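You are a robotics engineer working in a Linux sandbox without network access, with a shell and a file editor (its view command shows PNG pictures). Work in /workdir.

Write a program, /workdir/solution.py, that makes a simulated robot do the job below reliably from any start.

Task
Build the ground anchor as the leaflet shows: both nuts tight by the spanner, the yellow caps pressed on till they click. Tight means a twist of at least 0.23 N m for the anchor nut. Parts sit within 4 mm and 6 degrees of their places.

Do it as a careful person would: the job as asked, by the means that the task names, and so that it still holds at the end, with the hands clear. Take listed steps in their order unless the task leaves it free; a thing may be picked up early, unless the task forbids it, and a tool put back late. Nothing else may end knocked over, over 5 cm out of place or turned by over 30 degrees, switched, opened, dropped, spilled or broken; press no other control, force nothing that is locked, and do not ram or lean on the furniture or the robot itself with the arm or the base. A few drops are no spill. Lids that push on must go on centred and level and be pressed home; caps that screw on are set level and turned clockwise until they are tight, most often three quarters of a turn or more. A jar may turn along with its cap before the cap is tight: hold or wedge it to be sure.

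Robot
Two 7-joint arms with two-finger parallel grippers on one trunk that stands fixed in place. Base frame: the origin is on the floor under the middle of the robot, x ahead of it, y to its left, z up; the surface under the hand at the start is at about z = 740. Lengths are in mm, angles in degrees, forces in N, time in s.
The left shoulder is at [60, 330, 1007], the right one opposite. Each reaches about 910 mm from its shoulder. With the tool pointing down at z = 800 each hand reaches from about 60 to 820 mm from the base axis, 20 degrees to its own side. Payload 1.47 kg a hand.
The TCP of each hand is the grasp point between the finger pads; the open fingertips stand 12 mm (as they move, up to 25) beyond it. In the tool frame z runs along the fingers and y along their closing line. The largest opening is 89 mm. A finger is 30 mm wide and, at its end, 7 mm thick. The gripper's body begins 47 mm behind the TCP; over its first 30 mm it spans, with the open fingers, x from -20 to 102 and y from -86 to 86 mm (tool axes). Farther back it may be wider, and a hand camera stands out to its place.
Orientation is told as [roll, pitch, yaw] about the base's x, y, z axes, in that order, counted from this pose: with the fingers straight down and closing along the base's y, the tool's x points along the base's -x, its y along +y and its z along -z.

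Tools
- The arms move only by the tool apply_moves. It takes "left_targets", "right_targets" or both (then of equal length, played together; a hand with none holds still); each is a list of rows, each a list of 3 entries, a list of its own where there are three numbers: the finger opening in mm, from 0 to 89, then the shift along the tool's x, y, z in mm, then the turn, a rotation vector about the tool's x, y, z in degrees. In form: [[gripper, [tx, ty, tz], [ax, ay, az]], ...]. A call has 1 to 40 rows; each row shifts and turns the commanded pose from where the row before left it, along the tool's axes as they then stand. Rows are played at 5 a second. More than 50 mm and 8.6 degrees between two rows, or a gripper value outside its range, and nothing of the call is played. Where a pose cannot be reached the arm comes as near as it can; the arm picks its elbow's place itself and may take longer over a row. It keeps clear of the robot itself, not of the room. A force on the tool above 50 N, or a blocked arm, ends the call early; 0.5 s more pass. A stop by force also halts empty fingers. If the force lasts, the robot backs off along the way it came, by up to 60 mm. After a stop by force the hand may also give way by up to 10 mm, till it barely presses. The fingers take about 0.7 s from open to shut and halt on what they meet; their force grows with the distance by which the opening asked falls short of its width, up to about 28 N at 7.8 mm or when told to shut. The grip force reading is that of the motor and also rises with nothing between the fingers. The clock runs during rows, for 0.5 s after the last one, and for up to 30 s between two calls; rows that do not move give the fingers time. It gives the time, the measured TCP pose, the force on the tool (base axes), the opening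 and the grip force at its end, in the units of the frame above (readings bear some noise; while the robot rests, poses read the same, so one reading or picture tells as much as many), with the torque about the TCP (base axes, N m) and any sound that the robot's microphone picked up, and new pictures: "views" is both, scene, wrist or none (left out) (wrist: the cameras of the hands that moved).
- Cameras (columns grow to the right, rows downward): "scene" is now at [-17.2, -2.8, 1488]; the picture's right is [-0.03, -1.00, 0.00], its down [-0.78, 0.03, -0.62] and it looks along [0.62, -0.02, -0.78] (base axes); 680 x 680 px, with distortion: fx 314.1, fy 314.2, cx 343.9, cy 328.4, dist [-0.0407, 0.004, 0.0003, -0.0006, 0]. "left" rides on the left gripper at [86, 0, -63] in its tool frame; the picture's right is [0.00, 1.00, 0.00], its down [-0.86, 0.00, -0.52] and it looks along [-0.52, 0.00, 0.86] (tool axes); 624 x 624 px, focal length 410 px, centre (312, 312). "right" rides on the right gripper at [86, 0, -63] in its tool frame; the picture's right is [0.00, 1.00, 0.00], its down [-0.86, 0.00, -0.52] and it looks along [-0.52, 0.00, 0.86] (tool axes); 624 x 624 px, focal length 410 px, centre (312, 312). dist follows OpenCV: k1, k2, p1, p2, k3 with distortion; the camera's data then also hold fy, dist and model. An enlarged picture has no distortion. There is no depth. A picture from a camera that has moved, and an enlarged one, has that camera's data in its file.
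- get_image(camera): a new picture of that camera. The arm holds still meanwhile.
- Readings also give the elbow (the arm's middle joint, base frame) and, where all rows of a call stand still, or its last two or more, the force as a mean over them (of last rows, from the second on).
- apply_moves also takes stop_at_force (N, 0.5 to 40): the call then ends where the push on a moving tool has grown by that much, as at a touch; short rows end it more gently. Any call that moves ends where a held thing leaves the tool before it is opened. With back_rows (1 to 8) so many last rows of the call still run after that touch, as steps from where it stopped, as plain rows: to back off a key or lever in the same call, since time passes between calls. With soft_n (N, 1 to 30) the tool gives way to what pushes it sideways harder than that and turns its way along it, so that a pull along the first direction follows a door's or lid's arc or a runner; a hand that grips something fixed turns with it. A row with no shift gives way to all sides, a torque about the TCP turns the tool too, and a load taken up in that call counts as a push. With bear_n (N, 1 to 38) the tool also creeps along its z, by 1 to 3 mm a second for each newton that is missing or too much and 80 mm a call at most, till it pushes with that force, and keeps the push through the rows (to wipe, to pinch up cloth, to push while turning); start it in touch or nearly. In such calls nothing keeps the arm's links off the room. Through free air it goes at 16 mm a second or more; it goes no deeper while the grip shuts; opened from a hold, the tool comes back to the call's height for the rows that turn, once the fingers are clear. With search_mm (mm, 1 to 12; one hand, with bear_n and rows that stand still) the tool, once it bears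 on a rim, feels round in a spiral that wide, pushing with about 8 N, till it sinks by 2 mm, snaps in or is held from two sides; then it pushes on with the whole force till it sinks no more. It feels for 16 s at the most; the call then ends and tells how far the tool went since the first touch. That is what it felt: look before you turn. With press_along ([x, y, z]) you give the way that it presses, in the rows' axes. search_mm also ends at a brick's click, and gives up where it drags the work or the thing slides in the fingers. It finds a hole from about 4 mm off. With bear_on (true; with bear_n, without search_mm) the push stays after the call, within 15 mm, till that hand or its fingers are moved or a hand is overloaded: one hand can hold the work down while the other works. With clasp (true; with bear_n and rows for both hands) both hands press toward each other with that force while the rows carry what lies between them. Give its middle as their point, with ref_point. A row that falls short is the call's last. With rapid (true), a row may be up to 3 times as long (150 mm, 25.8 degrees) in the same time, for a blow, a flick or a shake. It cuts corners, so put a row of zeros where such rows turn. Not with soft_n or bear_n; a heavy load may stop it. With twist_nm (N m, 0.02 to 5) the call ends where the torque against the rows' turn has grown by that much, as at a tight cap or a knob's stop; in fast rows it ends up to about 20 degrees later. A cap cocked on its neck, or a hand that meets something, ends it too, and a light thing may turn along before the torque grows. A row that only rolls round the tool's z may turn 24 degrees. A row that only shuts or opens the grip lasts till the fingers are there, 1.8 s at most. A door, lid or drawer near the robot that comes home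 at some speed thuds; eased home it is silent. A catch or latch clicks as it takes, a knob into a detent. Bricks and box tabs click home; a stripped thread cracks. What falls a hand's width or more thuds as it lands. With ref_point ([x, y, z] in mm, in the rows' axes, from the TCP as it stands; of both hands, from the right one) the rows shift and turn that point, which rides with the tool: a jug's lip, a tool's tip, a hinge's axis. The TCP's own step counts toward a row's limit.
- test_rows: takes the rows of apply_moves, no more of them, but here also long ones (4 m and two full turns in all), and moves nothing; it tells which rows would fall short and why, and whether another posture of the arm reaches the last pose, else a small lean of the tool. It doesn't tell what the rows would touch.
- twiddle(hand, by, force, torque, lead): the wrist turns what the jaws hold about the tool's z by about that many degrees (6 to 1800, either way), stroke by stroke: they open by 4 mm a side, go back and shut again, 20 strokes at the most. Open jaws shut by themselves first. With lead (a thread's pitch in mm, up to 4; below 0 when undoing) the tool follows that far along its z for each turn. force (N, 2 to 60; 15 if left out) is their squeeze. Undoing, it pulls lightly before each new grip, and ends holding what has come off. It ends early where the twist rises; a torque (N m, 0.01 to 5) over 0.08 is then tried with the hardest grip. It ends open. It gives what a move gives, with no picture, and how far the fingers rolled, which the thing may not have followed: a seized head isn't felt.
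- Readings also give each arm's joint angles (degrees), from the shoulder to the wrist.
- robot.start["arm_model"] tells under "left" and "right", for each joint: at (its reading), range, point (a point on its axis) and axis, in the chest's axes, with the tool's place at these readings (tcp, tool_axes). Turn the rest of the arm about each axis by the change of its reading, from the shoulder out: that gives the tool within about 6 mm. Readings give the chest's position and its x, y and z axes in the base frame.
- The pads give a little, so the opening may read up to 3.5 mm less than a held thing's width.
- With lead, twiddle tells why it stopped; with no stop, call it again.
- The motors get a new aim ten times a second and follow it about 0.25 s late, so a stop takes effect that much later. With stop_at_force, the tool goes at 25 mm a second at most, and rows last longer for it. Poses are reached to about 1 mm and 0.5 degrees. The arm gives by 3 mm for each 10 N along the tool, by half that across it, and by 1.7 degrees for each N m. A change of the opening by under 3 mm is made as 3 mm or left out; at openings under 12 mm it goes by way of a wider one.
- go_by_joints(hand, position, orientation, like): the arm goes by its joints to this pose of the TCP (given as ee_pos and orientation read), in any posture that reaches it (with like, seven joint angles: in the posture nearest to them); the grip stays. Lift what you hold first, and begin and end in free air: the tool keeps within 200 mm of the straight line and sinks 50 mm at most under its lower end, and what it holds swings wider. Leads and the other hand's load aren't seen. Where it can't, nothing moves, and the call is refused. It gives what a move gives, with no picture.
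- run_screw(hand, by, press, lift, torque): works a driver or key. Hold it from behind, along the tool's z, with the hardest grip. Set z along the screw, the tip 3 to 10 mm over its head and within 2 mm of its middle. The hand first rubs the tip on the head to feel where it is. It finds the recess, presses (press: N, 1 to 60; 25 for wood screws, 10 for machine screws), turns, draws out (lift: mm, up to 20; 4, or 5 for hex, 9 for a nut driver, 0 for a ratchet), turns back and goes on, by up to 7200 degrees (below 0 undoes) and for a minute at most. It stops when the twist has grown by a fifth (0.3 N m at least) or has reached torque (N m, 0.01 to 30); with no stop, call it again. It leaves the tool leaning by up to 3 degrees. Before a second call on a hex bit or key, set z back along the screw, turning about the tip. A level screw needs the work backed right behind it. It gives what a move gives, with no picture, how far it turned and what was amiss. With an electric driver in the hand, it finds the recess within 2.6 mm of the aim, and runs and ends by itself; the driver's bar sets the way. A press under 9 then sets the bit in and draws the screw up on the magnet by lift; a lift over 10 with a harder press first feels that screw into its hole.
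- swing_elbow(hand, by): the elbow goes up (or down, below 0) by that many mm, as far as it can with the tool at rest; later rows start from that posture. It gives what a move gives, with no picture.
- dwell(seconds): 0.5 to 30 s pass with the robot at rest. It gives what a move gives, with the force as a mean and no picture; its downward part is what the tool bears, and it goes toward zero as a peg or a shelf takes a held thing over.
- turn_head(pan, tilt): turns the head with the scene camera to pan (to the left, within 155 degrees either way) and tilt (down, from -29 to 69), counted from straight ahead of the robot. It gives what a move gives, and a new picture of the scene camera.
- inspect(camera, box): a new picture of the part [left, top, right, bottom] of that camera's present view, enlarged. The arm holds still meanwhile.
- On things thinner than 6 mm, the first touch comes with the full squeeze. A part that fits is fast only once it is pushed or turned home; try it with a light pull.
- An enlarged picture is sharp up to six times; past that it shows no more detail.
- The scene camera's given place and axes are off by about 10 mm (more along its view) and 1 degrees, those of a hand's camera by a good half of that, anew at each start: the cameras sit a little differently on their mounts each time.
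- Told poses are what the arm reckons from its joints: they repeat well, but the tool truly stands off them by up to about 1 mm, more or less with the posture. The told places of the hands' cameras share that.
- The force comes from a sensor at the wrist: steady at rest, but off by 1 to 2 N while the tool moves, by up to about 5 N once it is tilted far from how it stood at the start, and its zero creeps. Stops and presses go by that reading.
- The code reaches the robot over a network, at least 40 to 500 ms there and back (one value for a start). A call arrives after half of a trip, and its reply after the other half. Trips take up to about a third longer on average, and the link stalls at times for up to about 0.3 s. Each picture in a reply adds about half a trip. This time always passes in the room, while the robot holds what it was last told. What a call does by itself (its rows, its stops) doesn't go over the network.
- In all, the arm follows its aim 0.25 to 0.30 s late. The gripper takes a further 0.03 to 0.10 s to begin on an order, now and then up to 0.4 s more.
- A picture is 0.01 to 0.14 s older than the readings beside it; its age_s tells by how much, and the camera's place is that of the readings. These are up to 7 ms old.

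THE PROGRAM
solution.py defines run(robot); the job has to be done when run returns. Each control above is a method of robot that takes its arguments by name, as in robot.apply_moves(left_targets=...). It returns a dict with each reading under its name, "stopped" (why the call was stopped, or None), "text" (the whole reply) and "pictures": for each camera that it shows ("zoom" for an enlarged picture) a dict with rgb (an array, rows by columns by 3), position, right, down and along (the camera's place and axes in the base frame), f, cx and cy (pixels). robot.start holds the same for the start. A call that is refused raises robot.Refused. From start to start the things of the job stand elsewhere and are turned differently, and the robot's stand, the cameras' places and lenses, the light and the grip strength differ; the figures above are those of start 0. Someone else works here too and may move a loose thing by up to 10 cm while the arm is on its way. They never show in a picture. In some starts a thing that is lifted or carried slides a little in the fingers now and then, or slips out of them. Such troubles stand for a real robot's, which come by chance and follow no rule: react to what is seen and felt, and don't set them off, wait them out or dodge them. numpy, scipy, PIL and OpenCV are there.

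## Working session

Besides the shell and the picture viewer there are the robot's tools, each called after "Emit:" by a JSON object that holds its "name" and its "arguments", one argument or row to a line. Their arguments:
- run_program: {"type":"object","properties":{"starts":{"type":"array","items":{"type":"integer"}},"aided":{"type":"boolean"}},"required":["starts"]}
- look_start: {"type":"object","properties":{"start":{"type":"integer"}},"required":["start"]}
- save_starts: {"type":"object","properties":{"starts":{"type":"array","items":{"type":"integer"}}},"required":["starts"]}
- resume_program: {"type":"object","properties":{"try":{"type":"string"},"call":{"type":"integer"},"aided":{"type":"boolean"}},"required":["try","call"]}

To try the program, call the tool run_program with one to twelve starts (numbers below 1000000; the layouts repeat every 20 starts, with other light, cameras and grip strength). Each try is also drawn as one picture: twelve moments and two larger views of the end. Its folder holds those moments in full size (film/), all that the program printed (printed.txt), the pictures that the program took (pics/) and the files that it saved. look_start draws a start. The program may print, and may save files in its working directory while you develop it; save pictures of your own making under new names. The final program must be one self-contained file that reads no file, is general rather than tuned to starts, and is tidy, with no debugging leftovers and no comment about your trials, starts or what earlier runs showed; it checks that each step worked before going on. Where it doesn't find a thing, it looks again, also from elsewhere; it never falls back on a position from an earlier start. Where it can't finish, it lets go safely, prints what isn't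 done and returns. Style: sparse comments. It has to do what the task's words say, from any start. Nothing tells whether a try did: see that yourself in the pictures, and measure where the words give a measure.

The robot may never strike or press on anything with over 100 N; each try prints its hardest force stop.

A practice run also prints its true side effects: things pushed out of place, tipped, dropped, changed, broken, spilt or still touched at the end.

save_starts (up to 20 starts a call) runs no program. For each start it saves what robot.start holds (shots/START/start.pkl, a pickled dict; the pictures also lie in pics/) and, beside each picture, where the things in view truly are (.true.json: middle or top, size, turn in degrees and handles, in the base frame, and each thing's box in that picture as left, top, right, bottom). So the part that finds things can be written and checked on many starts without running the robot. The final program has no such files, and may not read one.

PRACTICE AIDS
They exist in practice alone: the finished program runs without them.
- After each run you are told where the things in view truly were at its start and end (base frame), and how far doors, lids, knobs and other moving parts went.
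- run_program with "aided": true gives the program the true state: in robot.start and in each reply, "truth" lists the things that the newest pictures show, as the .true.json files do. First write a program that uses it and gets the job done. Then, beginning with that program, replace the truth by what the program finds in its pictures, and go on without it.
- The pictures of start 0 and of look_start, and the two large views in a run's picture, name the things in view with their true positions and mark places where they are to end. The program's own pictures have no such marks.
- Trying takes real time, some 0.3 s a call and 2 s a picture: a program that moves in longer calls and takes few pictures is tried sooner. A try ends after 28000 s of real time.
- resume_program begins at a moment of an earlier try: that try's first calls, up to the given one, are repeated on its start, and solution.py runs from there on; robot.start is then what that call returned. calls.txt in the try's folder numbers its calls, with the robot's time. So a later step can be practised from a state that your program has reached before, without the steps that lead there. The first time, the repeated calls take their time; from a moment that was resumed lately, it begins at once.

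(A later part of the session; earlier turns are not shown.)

```bash
cd /workdir; cat dev/p1_geometry.py; cat dev/p2_vision.py
```

```text
"""Builds the ground anchor: ring, clamp, washers, nuts tightened by the spanner, caps.

Lengths are in mm, angles in degrees, forces in N, twists in N m.
"""
import re
from contextlib import suppress
from functools import partial
from itertools import combinations, permutations

import cv2
import numpy as np
from scipy.optimize import least_squares
from scipy.spatial.transform import Rotation

UP = np.array([0.0, 0.0, 1.0])
DOWN = np.diag([-1.0, 1.0, -1.0])
TABLE_Z = 740.0
SHOULDER = np.array([60.0, 330.0, 1007.0])
WRIST = np.array([0.0, 0.0, -247.0])
HAND = np.array([[x, y, -47.0] for x, half in ((-20, 60), (40, 30), (103, 30)) for y in (-half, 0, half)])
OPEN = 89.0
RANDOM = np.random.default_rng(0)

# The anchor's frame lies in the middle of the plate's four rivet heads, x toward the studs.
RIVETS = np.array([[a * 49.0, b * 53.0, 0.0] for a in (-1, 1) for b in (-1, 1)])
STUDS = (np.array([34.0, 22.0, 0.0]), np.array([34.0, -22.0, 0.0]))
GROOVE_X = 14.0
SLAB_BOX = (-76.0, 79.0, -95.0, 95.0)
BOARD_BOX = (-171.0, 129.0, -320.0, 320.0)
FAR_LIMIT = BOARD_BOX[1] + 42  # the leaflet stands behind the board
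TABLE, BOARD, SLAB, PLATE = -52.7, -41.7, -6.7, -0.7
CLAMP_TOP, WASHER_TOP, NUT_TOP, STUD_TOP, CAP_TOP = 19.3, 22.3, 30.3, 33.3, 37.5
BLOCKS = [(BOARD_BOX, BOARD), (SLAB_BOX, SLAB), ((-58, 58, -62, 62), PLATE), ((21, 47.5, -38, 38), 5.3),
          ((1.5, 7.5, -30, 30), 5.3), ((29, 39, 17, 27), STUD_TOP), ((29, 39, -27, -17), STUD_TOP)]
PITCH = 1.5
FINGER_TWIST, TIGHT_TWIST = 0.06, 0.45


class Trouble(Exception):
    """A step did not work out."""


# ---------------------------------------------------------------- geometry

def turn(vector):
    return Rotation.from_rotvec(np.asarray(vector, float), degrees=True).as_matrix()


def spin(angle):
    return turn([0.0, 0.0, angle])


def vector_of(matrix):
    return Rotation.from_matrix(matrix).as_rotvec(degrees=True)


def wrap(angle, period=360.0):
    return (angle + period / 2) % period - period / 2


def norm(v):
    return float(np.linalg.norm(v))


def unit(v):
    return v / np.maximum(np.linalg.norm(v, axis=-1, keepdims=True), 1e-9)


def lean_and_yaw(matrix):
    """Splits a rotation into a turn about the vertical and the lean that follows it."""
    axis = np.cross(UP, matrix[:, 2])
    lean = unit(axis) * np.degrees(np.arctan2(norm(axis), matrix[2, 2]))
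    flat = turn(-lean) @ matrix
    return lean, float(np.degrees(np.arctan2(flat[1, 0], flat[0, 0])))


class Pose:
    def __init__(self, p=(0, 0, 0), R=np.eye(3)):
        self.p, self.R = np.array(p, float), np.array(R, float)

    def __matmul__(self, other):
        return Pose(self(other.p), self.R @ other.R)

    def __call__(self, points):
        return np.asarray(points, float) @ self.R.T + self.p

    def inv(self):
        return Pose(-self.R.T @ self.p, self.R.T)

    def shifted(self, by):
        return Pose(self.p + by, self.R)

    def raised(self, by):
        return self.shifted(by * UP)

    def turned(self, vector, about):
        R = turn(vector)
        return Pose(about + R @ (self.p - about), R @ self.R)

    @property
    def yaw(self):
        return lean_and_yaw(self.R)[1]

    @property
    def tilt(self):
        return norm(lean_and_yaw(self.R)[0])


def hand_axes(yaw, lean=(0, 0, 0)):
    return turn(lean) @ spin(yaw) @ DOWN


def hand_yaw(pose):
    return lean_and_yaw(pose.R @ DOWN)[1]


def tip_reach(opening):
    """How far the fingertips stand beyond the TCP."""
    return np.sqrt(55.0 ** 2 - (opening / 2 - 9.5) ** 2) - 29.7


def line(a, b, z=0.0, n=10, trim=0.1):
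    a, b = np.array([*a, z], float), np.array([*b, z], float)
    return np.hstack([a + np.linspace(trim, 1 - trim, n)[:, None] * (b - a), np.tile(unit(b - a), (n, 1))])


def arc(centre, rx, ry=None, start=0, end=360, z=0.0, n=24):
    ry = ry or rx
    t = np.radians(start + (np.arange(n) + 0.5) / n * (end - start))
    points = np.stack([centre[0] + rx * np.cos(t), centre[1] + ry * np.sin(t), np.full(n, z)], 1)
    return np.hstack([points, unit(np.stack([-rx * np.sin(t), ry * np.cos(t), 0 * t], 1))])


def chain(corners, z=0.0, n=10, trim=0.1):
    return np.vstack([line(a, b, z, n, trim) for a, b in zip(corners, corners[1:])])


def box(x0, x1, y0, y1, z=0.0, n=10):
    return chain([(x0, y0), (x1, y0), (x1, y1), (x0, y1), (x0, y0)], z, n)


def inside(points, limits, margin=0.0):
    x, y = points[..., 0], points[..., 1]
    return (x > limits[0] - margin) & (x < limits[1] + margin) & (y > limits[2] - margin) & (y < limits[3] + margin)


class Ground:
    """The height of what stands fast, in the anchor's frame, on a millimetre grid."""

    def __init__(self):
        self.heights = np.full((1201, 1201), TABLE, np.float32)
        self.add(BLOCKS)

    def add(self, blocks):
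        for limits, top in blocks:
            x0, x1, y0, y1 = np.round(np.add(limits, 600)).astype(int)
            cells = self.heights[x0:x1 + 1, y0:y1 + 1]
            np.maximum(cells, top, out=cells)

    def under(self, points):
        cell = np.clip(points[..., :2] + 600.5, 0, 1200).astype(int)
        return self.heights[cell[..., 0], cell[..., 1]]

    def clearances(self, points):
        return points[..., 2] - self.under(points)
# ---------------------------------------------------------------- pictures

CAMERA_TILT = np.radians(31.14)
CAMERA_MOUNT = Pose([86.0, 0.0, -63.0], np.array([
    [0.0, -np.cos(CAMERA_TILT), -np.sin(CAMERA_TILT)],
    [1.0, 0.0, 0.0],
    [0.0, -np.sin(CAMERA_TILT), np.cos(CAMERA_TILT)]]))


def told_camera(picture):
    axes = np.stack([picture["right"], picture["down"], picture["along"]], 1)
    return Pose(picture["position"], Rotation.from_matrix(axes).as_matrix())


class View:
    """A picture with the place of its camera."""

    def __init__(self, picture, camera, tool=None, opening=None, gains=1.0):
        self.image = picture["rgb"].astype(np.float32) * np.float32(gains)
        self.camera, self.tool, self.opening = camera, tool, opening
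        self.f = np.array([picture["f"], picture.get("fy", picture["f"])])
        self.centre = np.array([picture["cx"], picture["cy"]]) - 0.5
        self.dist = picture.get("dist")

    def pixels(self, points, camera=None):
        q = (camera or self.camera).inv()(points)
        u = q[..., :2] / np.maximum(q[..., 2:], 1.0)
        if self.dist is not None:
            r2 = np.minimum((u ** 2).sum(-1, keepdims=True), 4.0)
            u = u * (1 + self.dist[0] * r2 + self.dist[1] * r2 ** 2)
        return self.centre + self.f * u

    def scale(self, point):
        return self.f[0] / max(self.camera.inv()(point)[2], 1.0)

    def shows(self, points):
        """Which points lie in the picture and are not hidden by the hand's own fingers."""
        u = self.pixels(points)
        seen = (u > 2).all(-1) & (u < np.array(self.image.shape[1::-1]) - 3).all(-1)
        if self.tool is not None:
            q, eye = self.tool.inv()(points), self.tool.inv()(self.camera.p)
            tip, half = tip_reach(self.opening), self.opening / 2
            for x in (15.5, 5.0, -5.0, -15.5):
                t = (x - eye[0]) / np.minimum(q[..., 0] - eye[0], -1e-6)
                y, z = np.abs(eye[1] + t * (q[..., 1] - eye[1])), eye[2] + t * (q[..., 2] - eye[2])
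                thickness = 8.0 + 7.0 * (z < tip - 9) + 2.0 * np.maximum(tip - 36 - z, 0)
                seen &= ~((t < 1) & (z < tip + 0.5) & (y > half) & (y < half + thickness))
        return seen

    def colours(self, points, image=None):
        u = self.pixels(points).astype(np.float32)
        flat = u.reshape(-1, u.shape[-2], 2)
        image = self.image if image is None else image
        values = cv2.remap(image, flat[..., 0], flat[..., 1], cv2.INTER_LINEAR, borderMode=cv2.BORDER_REPLICATE)
        return values.reshape(u.shape[:-1] + image.shape[2:])


def blueness(rgb):
    return (rgb[..., 2] - rgb[..., 0]) / (rgb.sum(-1) + 20)


def redness(rgb):
    return (rgb[..., 0] - rgb[..., 1] - np.abs(rgb[..., 1] - rgb[..., 2])) / (rgb.sum(-1) + 20)


def yellowness(rgb):
    return (rgb[..., 1] - rgb[..., 2] - np.abs(rgb[..., 0] - rgb[..., 1])) / (rgb.sum(-1) + 20)


def tones(rgb):
    return 16 * np.sqrt(rgb + 4)


def red_tones(rgb):
    return 150 * np.clip(redness(rgb), -0.05, 0.4)[..., None]


class Shape:
    """The edges of a thing (points with their directions) in its own frame, and its colour."""

    def __init__(self, name, edges, patches, colour, period=360, blur=0.5, feature=tones, tube=0.0):
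        self.name, self.edges, self.colour = name, edges, colour
        self.patches = np.array([[x, y, 0.0] for x, y in patches])
        self.period, self.blur, self.feature, self.tube = period, blur, feature, tube
        self.radius = np.linalg.norm(edges[:, :2], axis=1).max() + tube

    def outline(self, pose, eye):
        points, along = pose(self.edges[:, :3]), self.edges[:, 3:] @ pose.R.T
        if not self.tube:
            return points, along
        side = self.tube * unit(np.cross(along, points - eye))
        return np.vstack([points + side, points - side]), np.vstack([along, along])

    def coloured(self, view, pose):
        points = pose(self.patches)
        points = points[view.shows(points)]
        return len(points) > 0 and bool(self.colour(np.median(view.colours(points), axis=0)))


def edge_field(view, shape, centre, half, mm):
    """Edge directions (as doubled angles) on a level plane around centre."""
    steps = [np.arange(-n, n + 1) * mm for n in np.ceil(np.asarray(half) / mm).astype(int)]
    x, y = np.meshgrid(centre[0] + steps[0], centre[1] + steps[1], indexing="ij")
    points = np.stack([x, y, np.full_like(x, centre[2])], -1)
    smooth = cv2.GaussianBlur(view.image, (0, 0), max(0.5, 0.4 * mm * view.scale(centre)))
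    image = cv2.GaussianBlur(shape.feature(view.colours(points, smooth)).astype(np.float32), (0, 0), 0.7)
    gx, gy = np.gradient(np.atleast_3d(image), axis=(0, 1))
    field = ((gx + 1j * gy) ** 2).mean(-1)
    strength = np.sqrt(np.abs(field)) + 1e-6
    seen = view.shows(points)
    floor = max(1.2, 2.5 * np.median(strength[seen])) if seen.any() else 1.0
    return field / (strength * (strength + floor)) * seen, points


def match(view, shape, centre, reach, yaws=None, count=1):
    """The best level poses of a shape within reach of centre, as (score, pose)."""
    mm = shape.blur
    centre = np.asarray(centre, float)
    n = int(shape.radius / mm) + 5
    field, points = edge_field(view, shape, centre, np.broadcast_to(reach, 2) + n * mm, mm)
    real, imag = np.float32(field.real), np.float32(field.imag)
    step = min(10.0, np.degrees(2 * mm / shape.radius))
    if not shape.period:
        yaws = [0.0]
    elif yaws is None or yaws[1] - yaws[0] >= shape.period:
        yaws = np.arange(0, shape.period, step)
    else:
        yaws = np.linspace(*yaws, int(np.ceil((yaws[1] - yaws[0]) / step)) // 2 * 2 + 1)
    best, best_yaw = None, None
    for yaw in yaws:
        edge, along = shape.outline(Pose(R=spin(yaw)), view.camera.p - centre)
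        kernel = np.zeros((2 * n + 1, 2 * n + 1), complex)
        cell = np.round(edge[:, :2] / mm).astype(int) + n
        np.add.at(kernel, (cell[:, 0], cell[:, 1]), -(along[:, 0] + 1j * along[:, 1]) ** 2 / len(edge))
        score = sum(cv2.matchTemplate(a, cv2.GaussianBlur(np.float32(b), (0, 0), 0.7), cv2.TM_CCORR)
                    for a, b in ((real, kernel.real), (imag, kernel.imag)))
        if best is None:
            best, best_yaw = score, np.full(score.shape, yaw)
        best_yaw[score > best] = yaw
        best = np.maximum(best, score)
    found = []
    for _ in range(count):
        i, j = np.unravel_index(best.argmax(), best.shape)
        if best[i, j] < 0:
            break
        found.append((float(best[i, j]), Pose(points[i + n, j + n], spin(best_yaw[i, j]))))
        gap = int(0.4 * shape.radius / mm)
        best[max(i - gap, 0):i + gap + 1, max(j - gap, 0):j + gap + 1] = -1
    return found


def nearest_edges(view, image, points, along, span):
    """Looks across each outline point for an edge; gives its pixel, the normal and a weight."""
    u = view.pixels(points)
    tangent = unit(view.pixels(points + 0.05 * along) - u)
    normal = tangent[:, ::-1] * [1, -1]
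    s = np.arange(-np.ceil(span) - 1, np.ceil(span) + 1.1, 0.5)
    profile = 0
    for offset in (-3, -1.5, 0, 1.5, 3):
        at = np.float32(u[:, None] + s[None, :, None] * normal[:, None] + offset * tangent[:, None])
        profile = profile + cv2.remap(image, at[..., 0], at[..., 1], cv2.INTER_LINEAR,
                                      borderMode=cv2.BORDER_REPLICATE) / 5
    profile = np.atleast_3d(profile)
    slope = np.sqrt(((profile[:, 2:] - profile[:, :-2]) ** 2).mean(-1))
    s = s[2:-2]
    before, here, after = slope[:, :-2], slope[:, 1:-1], slope[:, 2:]
    peaks = np.sqrt(here) * ((here >= before) & (here > after)) * np.exp(-(s / span) ** 2)
    row, k = np.arange(len(u)), peaks.argmax(1)
    a, b, c = before[row, k], here[row, k], after[row, k]
    shift = s[k] + np.clip(0.25 * (a - c) / np.minimum(a - 2 * b + c, -1e-6), -0.5, 0.5)
    weight = np.clip((b - 0.7) / 2.0, 0, 1) * (peaks[row, k] > 0)
    return u + shift[:, None] * normal, normal, weight


def refine(views, shape, start, leeway, prior=None):
    """Fits a shape's pose to the edges in the views; gives the pose and the share of edges that agree.

    leeway: the expected error of the prior pose (sideways, in height, in tilt).
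    """
    prior = prior or start
    sigma = np.array([leeway[0], leeway[0], leeway[1], leeway[2], leeway[2], 30.0 if shape.period else 1e-3])
    images = [cv2.GaussianBlur(shape.feature(v.image).astype(np.float32), (0, 0), 1.0) for v in views]

    def posed(x):
        return Pose(prior.p + x[:3], turn(x[3:]) @ prior.R)

    x = np.r_[start.p - prior.p, vector_of(start.R @ prior.R.T)]
    support = 0.0
    for width in np.array([3.0, 2.0, 1.2, 0.7, 0.5, 0.5]) * shape.blur:
        seen = []
        for view, image in zip(views, images):
            points, along = shape.outline(posed(x), view.camera.p)
            shown = view.shows(points)
            if shown.sum() < 0.25 * len(points):
                continue
            scale = view.scale(posed(x).p)
            span = max(width * scale, 2.0)
            seen.append((view, shown, scale, span, *nearest_edges(view, image, points[shown], along[shown], span)))
        if not seen:
            return start, 0.0

        def misses(x):
            return np.concatenate([
                ((view.pixels(shape.outline(posed(x), view.camera.p)[0][shown]) - u) * normal).sum(1) / scale
                for view, shown, scale, _, u, normal, _ in seen])

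        weight = np.concatenate([s[6] for s in seen])
        spread = np.concatenate([np.full(len(s[6]), s[3] / s[2] / 3) for s in seen])
        for _ in range(4):
            r = misses(x)
            J = np.stack([(misses(x + 0.01 * e) - r) / 0.01 for e in np.eye(6)], 1)
            w = weight / (1 + (r / spread) ** 2) / spread ** 2 * 16 * len(seen) / len(r)
            x = x - np.linalg.solve(J.T @ (w[:, None] * J) + np.diag(sigma ** -2), J.T @ (w * r) + x / sigma ** 2)
        support = float(np.mean(weight * (np.abs(misses(x)) < 1.5 * spread)))
    return posed(x), support


def ring_of(radius, n=8):
    return arc((0, 0), radius, n=n)[:, :2]


def is_metal(rgb):
    return np.abs(blueness(rgb)) < 0.13


def is_blue(rgb):
    return blueness(rgb) > 0.08


def is_red(rgb):
    return redness(rgb) > 0.07


def is_black(rgb):
    return (rgb.max(-1) < 110) & is_metal(rgb)


def is_brass(rgb):
    return (blueness(rgb) < -0.08) | (rgb.max(-1) > 235)


def is_yellow(rgb):
    return (yellowness(rgb) > 0.12) & (blueness(rgb) < -0.2)


HEXAGON = [17 / np.sqrt(3) * np.array([np.cos(a), np.sin(a)]) for a in np.radians(np.arange(0, 361, 60))]
JAW_ANGLE = -15.0
JAW_EDGES = np.vstack([line((1, 8.7), (12.5, 8.7), trim=0), line((1, -8.7), (12, -8.7), trim=0),
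                       arc((0, 0), 8.7, start=90, end=270, n=16)])
JAW_EDGES = np.hstack([JAW_EDGES[:, :3] @ spin(JAW_ANGLE).T, JAW_EDGES[:, 3:] @ spin(JAW_ANGLE).T])
HEAD_EDGES = np.vstack([
    JAW_EDGES,
    chain([(-17, -10.5), (-14.1, -12.5), (-9, -15.3), (-5.2, -16.6), (-0.5, -16.8), (1.8, -16.5), (6, -15.2),
           (8.7, -13.8)], n=2, trim=0.25),
    chain([(13.4, 9.7), (12.1, 11.4), (9.4, 14), (6.2, 16.1), (3.8, 17.1), (0.8, 17.8), (-3, 18), (-6.9, 17.4),
           (-9.8, 16.3), (-15, 13.7), (-19.2, 11.4)], n=2, trim=0.25)])
SHANK_Y, SHANK_HOLD = 2.0, -70.0
SPANNER_EDGES = np.vstack([
    HEAD_EDGES, line((-48, 8.9), (-102, 8.5), -1.5, n=20), line((-48, -4.9), (-102, -4.4), -1.5, n=20),
    chain([(-134.4, 13), (-141, 16.9), (-146, 17.8), (-151, 16.9), (-155.7, 14.6)], -1.0, n=3, trim=0.2),
    chain([(-159, -4.6), (-155, -8.9), (-149, -11.6), (-143.7, -11.6), (-138.3, -9.5), (-132.3, -6.2)],
          -1.0, n=3, trim=0.2)])

RIVET = Shape("rivet", arc((0, 0), 4.45, n=40), [(0, 0)], is_metal, period=0, blur=0.3)
STUD_PAIR = Shape("studs", np.vstack([arc((0, y), 4.0, n=40) for y in (-22, 22)]), [(0, -22), (0, 22)], is_metal,
                  period=180, blur=0.25)
BOW = arc((-22, 0), 42, 46, 90, 270, n=36)
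RING_SHAPE = Shape("ring", np.vstack([
    line((0, -34), (0, 34), n=18, trim=0.03), arc((-12, 34), 12, start=0, end=90, n=4),
    line((-12, 46), (-22, 46), n=2, trim=0.25), BOW, line((-22, -46), (-12, -46), n=2, trim=0.25),
    arc((-12, -34), 12, start=270, end=360, n=4)]),
    [*BOW[::4, :2], (0, -25), (0, 0), (0, 25)], is_red, blur=1.5, feature=red_tones, tube=5.9)
CLAMP_SHAPE = Shape("clamp", np.vstack([box(-33, 14, -38, 38, n=16), arc((0, 22), 5.5, n=20), arc((0, -22), 5.5, n=20)]),
                    [(x, y) for x in (-25, -12) for y in (-28, 0, 28)] + [(5, 0)], is_black, blur=0.7)
WASHER_SHAPE = Shape("washer", np.vstack([arc((0, 0), r, z=z, n=n) for r, z, n in (
    (12.7, 0, 56), (13, -0.3, 56), (5.6, 0, 24), (5.3, -0.3, 24))]), ring_of(9), is_metal, period=0, blur=0.3)
NUT_SHAPE = Shape("nut", np.vstack([chain(HEXAGON, n=8, trim=0.15), arc((0, 0), 5.3, n=24)]), ring_of(7), is_brass,
                  period=60, blur=0.35)
CAP_SHAPE = Shape("cap", arc((0, 0), 11.5, n=64), ring_of(7), is_yellow, period=0, blur=0.5)
SPANNER_SHAPE = Shape("spanner", SPANNER_EDGES, [(x, SHANK_Y) for x in (-15, -30, -55, -70, -85, -100, -135)],
                      is_metal, blur=1.2)
HEAD_SHAPE = Shape("spanner", HEAD_EDGES, [(-14, 0), (-14, 6), (-3, 13), (-3, -12)], is_metal, blur=0.4)


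def find_slab(view, centre, reach, mm=3.0):
    """The pose of the grey block on the blue board, or None."""
    x, y = np.meshgrid(*[c + np.arange(-r, r, mm) for c, r in zip(centre, reach)], indexing="ij")
    points = np.stack([x, y, np.full_like(x, centre[2])], -1)
    seen = view.shows(points)
    rgb = view.colours(points, cv2.GaussianBlur(view.image, (0, 0), 1.0))
    shade = np.where(seen & (rgb.sum(-1) > 90), blueness(rgb), -1.0)
    level = np.sort(shade.ravel())[-int(12000 / mm ** 2)]
    blue, grey = np.float32(shade > level - 0.09), np.float32(np.abs(shade - level + 0.2) < 0.1)
    i, j = np.mgrid[-135:135.1:mm, -135:135.1:mm]
    best = 1.35, None
    for yaw in range(-30, 31, 5):
        local = np.stack([i, j, 0 * i], -1) @ spin(yaw)
        block = np.float32(inside(local, SLAB_BOX, -4))
        around = np.float32(inside(local, SLAB_BOX, 22) & ~inside(local, SLAB_BOX, 4))
        score = sum(cv2.filter2D(a, -1, k / k.sum(), borderType=cv2.BORDER_CONSTANT)
                    for a, k in ((grey, block), (blue, around)))
        if score.max() > best[0]:
            best = score.max(), Pose(points[np.unravel_index(score.argmax(), score.shape)], spin(yaw))
    return best[1]


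def find_rivets(view, anchor, reach):
    """The round marks that form the pattern of the plate's rivets, by the rivets' numbers."""
    marks = []
    for score, start in match(view, RIVET, anchor.p, 60 + reach, count=16):
        pose, support = refine([view], RIVET, start, (3.0, 0.01, 0.01))
        if score > 0.25 and support > 0.5:
            marks.append(pose.p)
    seen, model = anchor.inv()(np.reshape(marks, (-1, 3))) @ [1, 1j, 0], RIVETS @ [1, 1j, 0]
    best = {}
    for a, b in permutations(seen, 2):
        for i, j in combinations(range(4), 2):
            factor = (b - a) / (model[j] - model[i])
            origin = a - factor * model[i]
            if abs(abs(factor) - 1) < 0.1 and abs(np.angle(factor, deg=True)) < 15 and abs(origin) < 1.5 * reach:
                gaps = np.abs(origin + factor * model[:, None] - seen)
                best = max(best, {k: marks[gaps[k].argmin()] for k in range(4) if gaps[k].min() < 2.2}, key=len)
    return best if len(best) >= 3 else {}


# ---------------------------------------------------------------- things that lie any way up

def rim(edges, z, facing, outer=True):
    """Edges at height z with the normals of the faces that meet there; they show where either face does."""
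    face = np.tile(facing * UP, (len(edges), 1))
    return np.hstack([edges[:, :3] + z * UP, edges[:, 3:], face, np.cross(edges[:, 3:], UP) if outer else face])


def both_rims(edges, thickness, outer=True):
    return np.vstack([rim(edges, 0, 1, outer), rim(edges * [1, 1, -1, 1, 1, 1], -thickness, -1, outer)])


class Solid:
    """A shape with its edges on all sides. body and core are counted from its middle."""

    def __init__(self, shape, *rims):
        edges = np.float32(np.vstack(rims))
        self.colour, self.tube = shape.colour, shape.tube
        self.middle = (edges[:, :3].min(0) + edges[:, :3].max(0)) / 2
        self.body, self.along, self.normals = edges[:, :3] - self.middle, edges[:, 3:6], (edges[:, 6:9], edges[:, 9:])
        self.core = np.float32((shape.patches - self.middle) * [1, 1, 0])
        self.radius = np.linalg.norm(self.body, axis=1).max() + self.tube

    def points(self, pose):
        return pose(self.body + self.middle)


RING_SOLID = Solid(RING_SHAPE, rim(RING_SHAPE.edges[::2], 0, 0, outer=False))
CLAMP_SOLID = Solid(
    CLAMP_SHAPE, rim(box(-33, 14, -38, 38, n=6), 0, 1),
    both_rims(np.vstack([arc((0, y), 5.5, n=8) for y in (-22, 22)]), 14, outer=False),
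    rim(np.vstack([line((-33, -38), (-13, -38), n=3), line((-13, 38), (-33, 38), n=3)]), -6.5, -1),
    rim(chain([(-13, -38), (14, -38), (14, 38), (-13, 38)], n=4), -14, -1),
    rim(line((-32.7, 30), (-32.7, -30), n=4), -14, -1),
    rim(np.vstack([line((x, -30), (x, 30), n=4) for x in (-26.5, -13.3)]), -14, -1, outer=False))
WASHER_SOLID = Solid(WASHER_SHAPE, both_rims(arc((0, 0), 13, n=16), 3), both_rims(arc((0, 0), 5.4, n=8), 3, False))
NUT_SOLID = Solid(NUT_SHAPE, both_rims(chain(HEXAGON, n=3, trim=0.2), 8), both_rims(arc((0, 0), 5.2, n=8), 8, False))
CAP_SOLID = Solid(CAP_SHAPE, rim(arc((0, 0), 11.5, n=16), 0, 1), rim(arc((0, 0), 13, n=16), -15, -1),
                  rim(arc((0, 0), 10.3, n=16), -15, -1, outer=False))
SPANNER_SOLID = Solid(SPANNER_SHAPE, both_rims(SPANNER_EDGES[::2], 7, outer=False))


class Evidence:
    """How well one view bears out poses of a solid, which are given in the anchor's frame."""

    DIRECTIONS = 12

    def __init__(self, view, solid, anchor, centre):
        self.view, self.solid, self.maps = view, solid, None
        self.camera, self.scale = anchor.inv() @ view.camera, view.scale(anchor(centre))
        image = cv2.GaussianBlur(tones(view.image), (0, 0), max(1.0, 0.35 * self.scale))
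        gx, gy = (cv2.Sobel(image, cv2.CV_32F, *order, scale=4) for order in ((1, 0), (0, 1)))
        slope = np.sqrt(((gx + 1j * gy) ** 2).mean(-1))
        floor = max(24.0, 3.0 * np.median(np.abs(slope)))
        edges = cv2.Canny(np.int16(slope.real), np.int16(slope.imag), floor, 2 * floor, L2gradient=True) > 0
        self.gaps = []
        for angle in np.arange(self.DIRECTIONS) * 180 / self.DIRECTIONS:
            alike = edges & (np.abs(wrap(np.angle(slope, deg=True) + 90 - angle, 180)) < 15)
            self.gaps.append(cv2.distanceTransform(np.uint8(~alike), cv2.DIST_L2, 5) / self.scale)
        self.colour = np.float32(solid.colour(cv2.GaussianBlur(view.image, (0, 0), 1.0)))

    def focus(self, blur):
        size = int(5 * blur * self.scale) | 1
        near = [np.exp(-(gap / blur) ** 2) for gap in self.gaps]
        self.maps = np.stack([each - 0.7 * cv2.blur(each, (size, size)) for each in near]
                             + [cv2.GaussianBlur(self.colour, (0, 0), 0.5 * blur * self.scale)])

    def sample(self, layer, q):
        """The maps' values at points in the camera's frame, and which of these the slab leaves in sight."""
        u, v = (q[:, k] / q[:, 2] * float(self.view.f[k]) + float(self.view.centre[k] + 0.5) for k in (0, 1))
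        rows, columns = self.maps.shape[1:]
        ray = np.swapaxes(np.float32(self.camera.R) @ q, 1, 2)
        share = float(SLAB - self.camera.p[2]) / ray[..., 2:]
        hidden = (share[..., 0] < 0.99) & inside(share * ray[..., :2] + np.float32(self.camera.p[:2]), SLAB_BOX)
        seen = (u > 0) & (u < columns) & (v > 0) & (v < rows) & ~hidden
        return self.maps[layer, (v * seen).astype(int), (u * seen).astype(int)], seen

    def __call__(self, p, R):
        """For each pose: the agreement and number of the edge points in sight, then the same for its colour."""
        solid = self.solid
        R, p = np.float32(self.camera.R.T @ R), np.float32(self.camera.inv()(p))[..., None]
        q, along = R @ solid.body.T + p, R @ solid.along.T
        facing = np.minimum(*(((R @ normals.T) * q).sum(1) for normals in solid.normals)) <= 0
        tangent = along[:, :2] * q[:, 2:] - q[:, :2] * along[:, 2:]
        layer = np.round(np.arctan2(tangent[:, 1], tangent[:, 0]) * (self.DIRECTIONS / np.pi)).astype(int)
        if solid.tube:
            side = np.cross(along, q, axis=1)
            side *= solid.tube / np.linalg.norm(side, axis=1, keepdims=True)
            q, layer, facing = np.dstack([q + side, q - side]), np.tile(layer, 2), True
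        edge, seen = self.sample(layer % self.DIRECTIONS, q)
        colour, lit = self.sample(-1, R @ solid.core.T + p)
        return [values.sum(1) for values in (edge * (seen & facing), seen & facing, colour * lit, lit)]


def search(views, solid, anchor, ground, centre, reach, count):
    """Scatters poses on the ground round centre and breeds those that fit the views best, ever more sharply.

    Gives the best few as (score, pose), all in the anchor's frame.
    """
    evidence = [Evidence(view, solid, anchor, centre) for view in views]

    def clearances(p, R):
        return ground.clearances(solid.body[::2] @ np.swapaxes(R, 1, 2) + p[:, None]) - solid.tube

    def score(p, R):
        edge, seen, colour, lit = np.sum([each(p, R) for each in evidence], 0)
        fit = edge / (seen + 0.5 * len(solid.body)) + 0.5 * np.minimum(colour / (lit + 2), 0.75)
        return fit - 0.5 * (clearances(p, R) < -3).mean(1)

    def batched(function):
        return np.concatenate([function(p[i:i + 2000], R[i:i + 2000]) for i in range(0, len(p), 2000)])

    lean = RANDOM.normal(size=(count, 3)) * RANDOM.choice([20, 90], (count, 1)) * [1, 1, 0]
    R = turn(lean) @ turn(RANDOM.uniform(0, 360, (count, 1)) * UP)
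    p = centre + RANDOM.uniform(-reach, reach, (count, 3)) * [1, 1, 0]
    p[:, 2] += RANDOM.uniform(-2, 6, count) - np.quantile(batched(clearances), 0.04, axis=1)
    lever = np.sqrt((solid.body ** 2).sum(1).mean() - (solid.body ** 2).mean(0))
    blurs = np.geomspace(np.clip(solid.radius / 7, 3.5, 9), 0.9, 12)
    for blur, keep in zip(blurs, np.geomspace(count / 30, 60, 12).astype(int)):
        for each in evidence:
            each.focus(blur)
        for _ in range(2):
            scores = batched(score)
            order = np.argsort(-scores)
            niche = np.round(np.c_[3 * p / solid.radius, 2 * R[:, :, 0] * (solid.radius > 30), 1.2 * R[:, :, 2]])
            best = order[np.sort(np.unique(niche[order], axis=0, return_index=True)[1])[:keep]]
            parents = scores[best], p[best], R[best]
            brood = int(np.clip(6000 / len(best), 6, 40))
            p, R = np.repeat(p[best], brood, 0), np.repeat(R[best], brood, 0)
            child = (np.arange(len(p)) % brood)[:, None]
            step = blur * RANDOM.uniform(0.1, 1, child.shape) * (child > 0)
            flip = 180 * np.eye(3)[RANDOM.integers(3, size=len(p))] * (child == 1)
            p = p + 0.6 * step * RANDOM.normal(size=p.shape)
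            R = R @ turn(np.degrees(0.5 * step / lever) * RANDOM.normal(size=p.shape)) @ turn(flip)
    found = []
    for value, p, R in zip(*parents):
        if all(norm(p - other(solid.middle)) > 0.7 * solid.radius for _, other in found):
            found.append((value, Pose(p - R @ solid.middle, R)))
    return found[:4]
```

```bash
cd /workdir; cat dev/p3_arm.py; cat dev/p5_steps.py
```

```text
# ---------------------------------------------------------------- arms

class Arm:
    """One arm with its camera. aim is the commanded pose, pose the measured one."""

    def __init__(self, robot, side):
        self.robot, self.side = robot, side
        self.sign = 1 if side == "left" else -1
        self.shoulder = SHOULDER * [1, self.sign, 1]
        self.reply, self.lens = robot.start, robot.start["pictures"][side]
        self.aim, self.grip = self.pose, OPEN
        self.mount, self.gains = CAMERA_MOUNT, 1.0
        self.anchor = None
        self.part, self.held, self.origin = None, None, None
        self.clicks = 0

    def reading(self, name):
        return np.array(self.reply[f"{self.side}_{name}"], float)

    @property
    def pose(self):
        angles = Rotation.from_euler("xyz", self.reading("orientation"), degrees=True)
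        return Pose(self.reading("ee_pos"), angles.as_matrix() @ DOWN)

    @property
    def width(self):
        return float(self.reading("gripper_width"))

    def call(self, control, **arguments):
        try:
            self.reply = getattr(self.robot, control)(**arguments)
        except self.robot.Refused as refusal:
            raise Trouble(f"{control} was refused: {refusal}") from refusal
        self.clicks += bool(re.search(r"heard:.*(snap|click)", self.reply["text"]))
        return self.reply

    def bearing(self, point):
        return np.degrees(np.arctan2(point[1] - self.shoulder[1], point[0] - self.shoulder[0]))

    def within_reach(self, pose):
        """The pose, drawn toward the shoulder if the arm is too short for it."""
        x, y, z = pose(WRIST) - self.shoulder
        excess = np.hypot(x, y) - 76 - np.sqrt(max(615.0 ** 2 - z ** 2, 0.0))
        return pose.shifted(-max(excess, 0.0) * unit(np.array([x, y, 0.0])))

    def tuck(self):
        """Brings the elbow back in line with shoulder and wrist, from where it tends to wander outward."""
        joints, swivel = self.reading("joint angles"), -self.sign * self.bearing(self.aim(WRIST))
        if abs(wrap(joints[0] - swivel)) > 32 and not self.part:
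            with suppress(Trouble):
                self.call("go_by_joints", hand=self.side, position=self.reading("ee_pos").tolist(),
                          orientation=self.reading("orientation").tolist(),
                          like=[float(angle) for angle in (swivel, -10, 0, 115, 0, 75, joints[6])])
                self.aim = self.pose

    def roll(self, pose):
        """About how far the wrist is rolled from the middle of its range in that pose."""
        return wrap(hand_yaw(pose) - self.bearing(pose.p) - 180)

    @staticmethod
    def route(start, goal, step, swing=None):
        (lean0, yaw0), (lean1, yaw1) = lean_and_yaw(start.R @ DOWN), lean_and_yaw(goal.R @ DOWN)
        swing = wrap(yaw1 - yaw0) if swing is None else swing
        n = int(np.ceil(max(norm(goal.p - start.p) / step, np.hypot(swing, norm(lean1 - lean0)) / 7.7, 1)))
        return [Pose(start.p + t * (goal.p - start.p), hand_axes(yaw0 + t * swing, lean0 + t * (lean1 - lean0)))
                for t in np.arange(1, n + 1) / n]

    def play(self, poses, grip=None, **options):
        """Goes through the poses; tells whether it got to the last one without a stop."""
        if grip is not None:
            self.grip = float(np.clip(grip, 0, OPEN))
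        for first in range(0, len(poses), 40):
            path, rows = [self.aim], []
            for pose in poses[first:first + 40]:
                step = path[-1].inv() @ pose
                shift, twist = step.p.round(1), vector_of(step.R).round(1)  # the robot rounds rows
                rows.append([self.grip, shift.tolist(), twist.tolist()])
                path.append(path[-1] @ Pose(shift, turn(twist)))
            self.call("apply_moves", **{f"{self.side}_targets": rows}, **options)
            stopped = self.reply["stopped"]
            brisk = not stopped and max(norm(row[1]) for row in rows) > 1.9
            self.aim = self.nearest_on(path) if stopped else path[-1]
            if not self.follow(0.35 if brisk else 0.0) or stopped:
                return False
        return True

    def follow(self, share):
        """Draws the reckoned aim toward the measured pose; tells whether the two roughly agreed."""
        miss, twist = self.pose.p - self.aim.p, vector_of(self.pose.R @ self.aim.R.T)
        if norm(miss) > (1.3 if share else 5.0) or norm(twist) > 2.5:
            share = 1.0
        self.aim = Pose(self.aim.p + share * miss, turn(share * twist) @ self.aim.R)
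        return norm(miss) < 6 and norm(twist) < 3

    def nearest_on(self, path):
        here, best = self.pose, None
        for a, b in zip(path, path[1:]):
            for t in np.linspace(0, 1, 41):
                q = Pose(a.p + t * (b.p - a.p), turn(t * vector_of(b.R @ a.R.T)) @ a.R)
                gap = norm(q.p - here.p) + 0.3 * norm(vector_of(q.R @ here.R.T))
                if best is None or gap < best[0]:
                    best = gap, q
        return best[1]

    def move(self, *goals, step=30.0, grip=None, rest=1, **options):
        poses = [self.aim]
        for goal in goals:
            poses += self.route(poses[-1], goal, step)
        return self.play(poses[1:] + poses[-1:] * rest, grip, **options)

    def travel(self, goal, height, grip=None):
        """Goes to the goal with the TCP no lower than height on the way, and the wrist turning the way it can."""
        swing = wrap(hand_yaw(goal) - hand_yaw(self.aim))
        if norm(goal.p[:2] - self.aim.p[:2]) < 12 and abs(swing) < 12:
            return self.move(goal, grip=grip)
        rolled = self.sign * self.reading("joint angles")[6]
        wanted = self.roll(goal) - rolled + self.bearing(goal.p) - self.bearing(self.aim.p)
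        swing += 360 * round((wanted - swing) / 360)
        up, over = (pose.raised(max(0.0, height - pose.p[2])) for pose in (self.aim, goal))
        return self.play(self.route(self.aim, up, 30) + self.route(up, over, 30, swing)
                         + self.route(over, goal, 30) + [goal], grip)

    def rise(self, by):
        return self.move(self.aim.raised(by), step=8, rest=0)

    def feel(self, goal, force, step=1.5):
        """Moves slowly toward the goal till the push grows by force; tells whether it got there."""
        return self.move(goal, step=step, rest=0, stop_at_force=force)

    def bear(self, force, rows=3, **options):
        """Pushes along the fingers with that force."""
        self.call("apply_moves", **{f"{self.side}_targets": [[self.grip, [0, 0, 0], [0, 0, 0]]] * rows},
                  bear_n=force, **options)
        self.aim = self.pose

    def twiddle(self, by, **options):
        self.call("twiddle", hand=self.side, by=by, **options)
        self.aim, self.grip = self.pose, self.width
        return bool(self.reply["stopped"])

        self.play([self.aim] * 4, opening)

    def view_pose(self, point, distance, yaw, pitch=0.0, roll=0.0):
        """The tool pose that shows the point in the middle of the picture."""
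        axes = hand_axes(yaw, spin(yaw) @ [roll, pitch, 0])
        return self.within_reach(Pose(np.asarray(point) - axes @ self.mount([0, 0, distance]), axes))

    def look(self, point=None, radius=None):
        """A picture from the hand's camera, enlarged around the point if one is given."""
        if point is None:
            picture = self.robot.get_image(camera=self.side)["pictures"][self.side]
        else:
            whole = View(self.lens, self.pose @ self.mount)
            size = whole.image.shape[0]
            half = int(np.clip(1.12 * radius * whole.scale(point), size / 12, size / 2))
            u = np.clip(np.round(whole.pixels(point)), half, size - half).astype(int).tolist()
            frame = [u[0] - half, u[1] - half, u[0] + half, u[1] + half]
            picture = self.robot.inspect(camera=self.side, box=frame)["pictures"]["zoom"]
        tool = Pose(self.pose.p, told_camera(picture).R @ CAMERA_MOUNT.R.T)
        return View(picture, tool @ self.mount, tool, self.width, self.gains)


# ---------------------------------------------------------------- the job

class Job(Bench):
    def __init__(self, robot):
        super().__init__(robot)
        left, right = self.left, self.right
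        self.steps = [("the ring laid in its groove", left, self.lay_ring), ("the clamp put on", left, self.lay_clamp)]
        for text, arm, action in (("washer put on", right, self.lay_washer), ("nut run down", right, self.run_nut),
                                  ("nut tightened", left, self.tighten), ("cap pressed on", right, self.press_cap)):
            self.steps += [(f"the {side} {text}", arm, partial(action, stud=stud))
                           for side, stud in zip(("left", "right"), STUDS)]
        self.steps.insert(8, ("the spanner put back", left, self.return_spanner))

    def build(self):
        """Works through the steps. Each looks at its own result; after a miss it first looks what is there."""
        while self.steps:
            name, arm, action = self.steps[0]
            for attempt in range(6):
                try:
                    self.use(arm)
                    if attempt and not arm.part:
                        self.find_again(arm)
                    action(arm, again=attempt > 0)
                    break
                except Trouble as trouble:
                    print(f"{name}: {trouble}")
                    self.clear(arm)
            else:
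                return
            self.steps.pop(0)

    def clear(self, arm):
        for _ in range(3):
            try:
                return self.free_hand(arm)
            except Trouble as trouble:
                print(f"freeing the {arm.side} hand: {trouble}")

    # ---- bringing parts to the anchor

    def sight(self, arm, shape, place, view):
        """Corrects the anchor's pose by a mark on it; tells whether the mark was where it belongs."""
        guess = arm.anchor @ place
        pose = locate(view, shape, guess, 4, (2.0, 0.7, 0.05), 3 if shape is STUD_PAIR else 30)
        if pose:
            R = spin(pose.yaw) if shape is STUD_PAIR else arm.anchor.R
            arm.anchor = Pose(pose.p - R @ place.p, R)
        return pose

    def bring(self, arm, place, hover, again):
        """Carries the held part to just over its place, by the studs or the nut as they are seen from there."""
        def goal(height):
            return (arm.anchor @ place).raised(height) @ arm.held.inv()

        shape, mark = STUD_PAIR, Pose([STUDS[0][0], 0, STUD_TOP])
        if arm.part is CAP:
            shape, mark = NUT_SHAPE, Pose([*place.p[:2], NUT_TOP])
        if arm.part is RING:
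            self.go(arm, goal(hover + 8))
        else:
            for extra in (0, 20, 10):
                stand = goal(hover + 12)
                front = arm.held(arm.part.shape.edges[:, :3])[:, 0].max()
                rear = (stand.inv() @ arm.anchor @ mark)(shape.edges[:, :3])[:, 0].min()
                self.go(arm, stand.shifted((rear - max(front, 15) + 5 - extra) * unit(stand.R[:, 0] * [1, 1, 0])))
                if self.sight(arm, shape, mark, arm.look(arm.anchor(mark.p), shape.radius + 6)):
                    break
            else:
                if not again:
                    raise Trouble("the anchor is not where it was")
        self.in_hand(arm)
        for _ in range(3):
            if Pose(R=goal(hover).R @ DOWN).tilt > 14:
                raise Trouble(f"the {arm.part.name} sits askew in the fingers")
            arm.move(goal(hover + 6), goal(hover))
            if self.in_hand(arm) < 0.4:
                break
        return goal(0)

    def set_on(self, arm, again, part, place, hover, on, stop=-1.5, yaw=180):
        """Fetches a part and lowers it till it bears, less than on above its place; it stays in the fingers."""
        self.take(arm, part, None if part.round else place)
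        if part.round:
            place = Pose(place.p, spin(yaw + (Pose(R=DOWN) @ arm.held).yaw))
        for attempt in range(3):
            goal = self.bring(arm, place, hover, again or attempt > 0)
            arm.feel(goal.raised(stop), 2, step=0.7)
            if arm.pose.p[2] - goal.p[2] > on and part.round:
                arm.bear(3, search_mm=3)
            if arm.pose.p[2] - goal.p[2] < on:
                return
            arm.rise(hover)
        raise Trouble(f"the {part.name} did not go on")

    def built(self, part, place):
        self.fitted.append((part, place))
        self.ground.add(part.blocks(place))
        self.last_seen.pop(part, None)

    def sits(self, arm, part, place, shift, angle):
        pose = self.see(arm, part, place, (3.0, 3.0, 4.0))
        if pose is None:
            return False
        off = (arm.anchor @ place).inv() @ pose
        return norm(off.p) < shift and (off.tilt if part.round else norm(vector_of(off.R))) < angle

    def lay(self, arm, again, part, place, shift, **how):
        if not (again and self.sits(arm, part, place, shift, 4)):
            self.set_on(arm, again, part, place, **how)
            self.let_go(arm)
            if not self.sits(arm, part, place, shift, 4):
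                raise Trouble(f"the {part.name} does not sit in its place")
        self.built(part, place)

    def lay_ring(self, arm, again):
        self.lay(arm, again, RING, Pose([GROOVE_X, 0, PLATE + 6]), 2.8, hover=38, on=8)

    def lay_clamp(self, arm, again):
        place = Pose([STUDS[0][0], 0, CLAMP_TOP])
        if CLAMP in self.last_seen and not self.sits(arm, CLAMP, place, 2.2, 4):
            # a clamp that has fallen may have knocked the ring out of its groove
            next(self.strays(arm, CLAMP, self.last_seen[CLAMP]), None)
            self.ground, self.fitted = Ground(), []
            self.lay_ring(arm, again)
        self.lay(arm, again, CLAMP, place, 2.2, hover=32, on=4)

    def lay_washer(self, arm, again, stud):
        place = Pose(stud + WASHER_TOP * UP)
        if again:
            self.push_down(arm, place)
        self.lay(arm, again, WASHER, place, 2.2, hover=17, on=8, stop=4)

    def push_down(self, arm, place):
        """Strokes down the stud with a fingertip on either side, which frees a washer that hangs askew."""
        flat = Pose(arm.anchor(place.p) + tip_reach(14) * UP, hand_axes(arm.anchor.yaw + 180))
        self.go(arm, flat.raised(28), 14)
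        for _ in range(2):
            if arm.feel(flat.raised(4), 3, step=0.8):
                break
            arm.bear(5, search_mm=2)
        arm.rise(30)

    # ---- nuts

    def run_nut(self, arm, again, stud):
        place = Pose(stud + NUT_TOP * UP)
        nut = again and self.see(arm, NUT, place.raised(4), (2.0, 6.0, 3.0))
        if nut and norm((nut.p - arm.anchor(stud))[:2]) < 3:
            self.go(arm, self.nut_grip(arm, nut).raised(16), 27)
            arm.feel(self.nut_grip(arm, nut), 4)
        else:
            self.set_on(arm, again, NUT, place, hover=15, on=10.2, stop=7)
            arm.bear(5)
            self.part_with(arm)
        above = 9.5
        for _ in range(7):
            stopped = arm.twiddle(720, lead=PITCH, torque=FINGER_TWIST)
            guess = Pose(arm.anchor(place.raised(max(above - 3, 0)).p), spin(hand_yaw(arm.pose)))
            nut = locate(arm.look(guess.p, 20), NUT_SHAPE, guess, 6, (2.0, 4.0, 1.0), 30)
            if nut is None:
                arm.rise(30)
                nut = self.see(arm, NUT, place.raised(max(above - 3, 0)), (2.0, 4.0, 1.0))
                if nut is None:
                    raise Trouble("the nut is not on its stud")
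                self.go(arm, self.nut_grip(arm, nut).raised(16), 27)
            above = nut.p[2] - arm.anchor(place.p)[2]
            if stopped and above < 1.3:
                arm.rise(30)
                return self.built(NUT, place)
            arm.move(arm.aim.raised(2), rest=0)
            arm.feel(self.nut_grip(arm, nut), 4)
        raise Trouble("the nut did not run down")

    @staticmethod
    def nut_grip(arm, nut):
        yaw = hand_yaw(arm.aim) - np.clip(arm.roll(arm.aim), -30, 30)
        return Pose(nut.p + (tip_reach(17) - 6) * UP, hand_axes(yaw + wrap(nut.yaw - yaw, 60)))

    def tighten(self, arm, again, stud):
        """Slides the spanner onto the nut and pulls it round clockwise, taking a new bite where the swing ends."""
        self.take(arm, SPANNER)
        middle, end = (25, -50) if stud[1] > 0 else (40, -38)
        for _ in range(4):
            nut, rest = self.engage(arm, Pose(stud + NUT_TOP * UP), middle)

            def twist():
                force, torque = arm.reading("force") - rest[0], arm.reading("ft_torque") - rest[1]
                return torque[2] + np.cross(arm.pose.p - nut.p, force)[2] / 1000

            def swing(angle):
                along = (arm.pose @ arm.held).R[:, 0]
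                relief = np.clip(0.1 * (arm.reading("force") - rest[0]) @ along, -1, 1) * along
                return arm.move(arm.aim.turned(angle * UP, nut.p).shifted(relief), rest=2)

            most = 0.0
            while most < TIGHT_TWIST and (arm.anchor.inv() @ arm.pose @ arm.held).yaw > end and swing(-2.5):
                most = max(most, twist())
            for _ in range(6):
                swing(0.8)
                if twist() < 0.08:
                    break
            swing(1.0)
            engaged = self.on_nut(arm, nut)
            self.disengage(arm, twist)
            if most >= TIGHT_TWIST and engaged:
                return
        raise Trouble("the nut did not come tight")

    def engage(self, arm, place, middle):
        """Slides the jaw over the nut's flats; gives the nut's pose and the sensor's readings in free air."""
        def goal(back, lift=0.0):
            yaw = arm.anchor.yaw + middle
            yaw += wrap(nut.yaw - JAW_ANGLE - yaw, 60) if nut else 0
            point = arm.anchor(place.p) - back * spin(yaw + JAW_ANGLE)[:, 0]
            return Pose(point + (0.4 + lift) * UP, spin(yaw)) @ arm.held.inv()

        for aside in (36, -36, 36, -36):
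            nut = None
            stand = goal(0, 16)
            self.go(arm, stand.shifted((stand @ arm.held).R @ [8, aside, 0]))
            nut = self.sight(arm, NUT_SHAPE, place, arm.look(arm.anchor(place.p), 20))
            if nut is None:
                continue
            middle = (arm.anchor.inv() @ goal(26) @ arm.held).yaw
            arm.move(goal(26, 16))
            self.in_hand(arm)
            arm.move(goal(26, 12))
            if arm.feel(goal(26), 3, step=3):
                self.in_hand(arm)
                arm.move(goal(22), rest=3)
                rest = arm.reading("force"), arm.reading("ft_torque")
                arm.feel(goal(4.5), 10)
                if norm((arm.pose(arm.held.p) - nut.p)[:2]) < 6.5:
                    return nut, rest
                arm.feel(goal(24), 15, step=3)
            arm.rise(16)
        raise Trouble("the spanner did not go onto the nut")

    @staticmethod
    def on_nut(arm, nut):
        """Whether the nut is seen between the jaws."""
        view = arm.look(nut.p, 26)
        head = locate(view, HEAD_SHAPE, view.tool @ arm.held, 5, (3.0, 1.0, 0.7))
        return norm(((head or view.tool @ arm.held).p - nut.p)[:2]) < 8

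    @staticmethod
    def disengage(arm, twist):
        head = arm.pose @ arm.held
        out = -spin(head.yaw + JAW_ANGLE)[:, 0]
        for _ in range(6):
            left = 16 - (arm.pose(arm.held.p) - head.p) @ out
            if left < 1 or arm.feel(arm.aim.shifted(left * out), 10, step=2):
                break
            arm.move(arm.aim.turned((0.7 if twist() > -0.04 else -0.7) * UP, arm.pose(arm.held.p)), rest=2)
        arm.rise(16)

    def return_spanner(self, arm, again):
        def lies_at_home():
            home = self.homes[SPANNER]
            self.go(arm, arm.view_pose(home([-60, 0, 0]), 270, home.yaw + 180, 15), OPEN)
            return locate(arm.look(home([-70, 0, 0]), 110), SPANNER_SHAPE, home, 14, SPANNER.leeway, 12) is not None

        if again and not arm.part and lies_at_home():
            return
        self.take(arm, SPANNER)
        self.put_back(arm)
        if not lies_at_home():
            raise Trouble("the spanner does not lie where it was")

    # ---- caps

    def press_cap(self, arm, again, stud):
        place = Pose(stud + CAP_TOP * UP)
        if not again:
            arm.clicks = 0
        cap = again and self.see(arm, CAP, place, (2.0, 2.0, 4.0))
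        if not cap:
            self.set_on(arm, again, CAP, place, hover=16, on=5, yaw=-90)
            arm.bear(8)
            self.let_go(arm)
        top = Pose(arm.anchor(place.p) + (1 + tip_reach(0)) * UP, hand_axes(arm.anchor.yaw - 90))
        if not arm.clicks:
            self.go(arm, top.raised(12), 0)
            arm.set_grip(0)
            arm.feel(top.raised(-3), 4)
            rest = arm.reading("force")
            for _ in range(20):
                force = arm.reading("force") - rest
                if arm.clicks or force[2] > 41:
                    break
                push = np.r_[np.clip(0.15 * force[:2], -0.8, 0.8), -1.6]
                arm.play([arm.aim.shifted(push)] * 3)
            arm.rise(30)
        if not self.sits(arm, CAP, place, 3.5, 5):
            raise Trouble("the cap does not sit on its nut")
        if not arm.clicks:
            raise Trouble("the cap did not click")
        self.built(CAP, place)


def run(robot):
    job = Job(robot)
    try:
        job.build()
    finally:
        for arm in (job.left, job.right):
            if arm.part:
                job.clear(arm)
            job.park(arm)
    for name, _, _ in job.steps:
        print(f"not done: {name}")
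```

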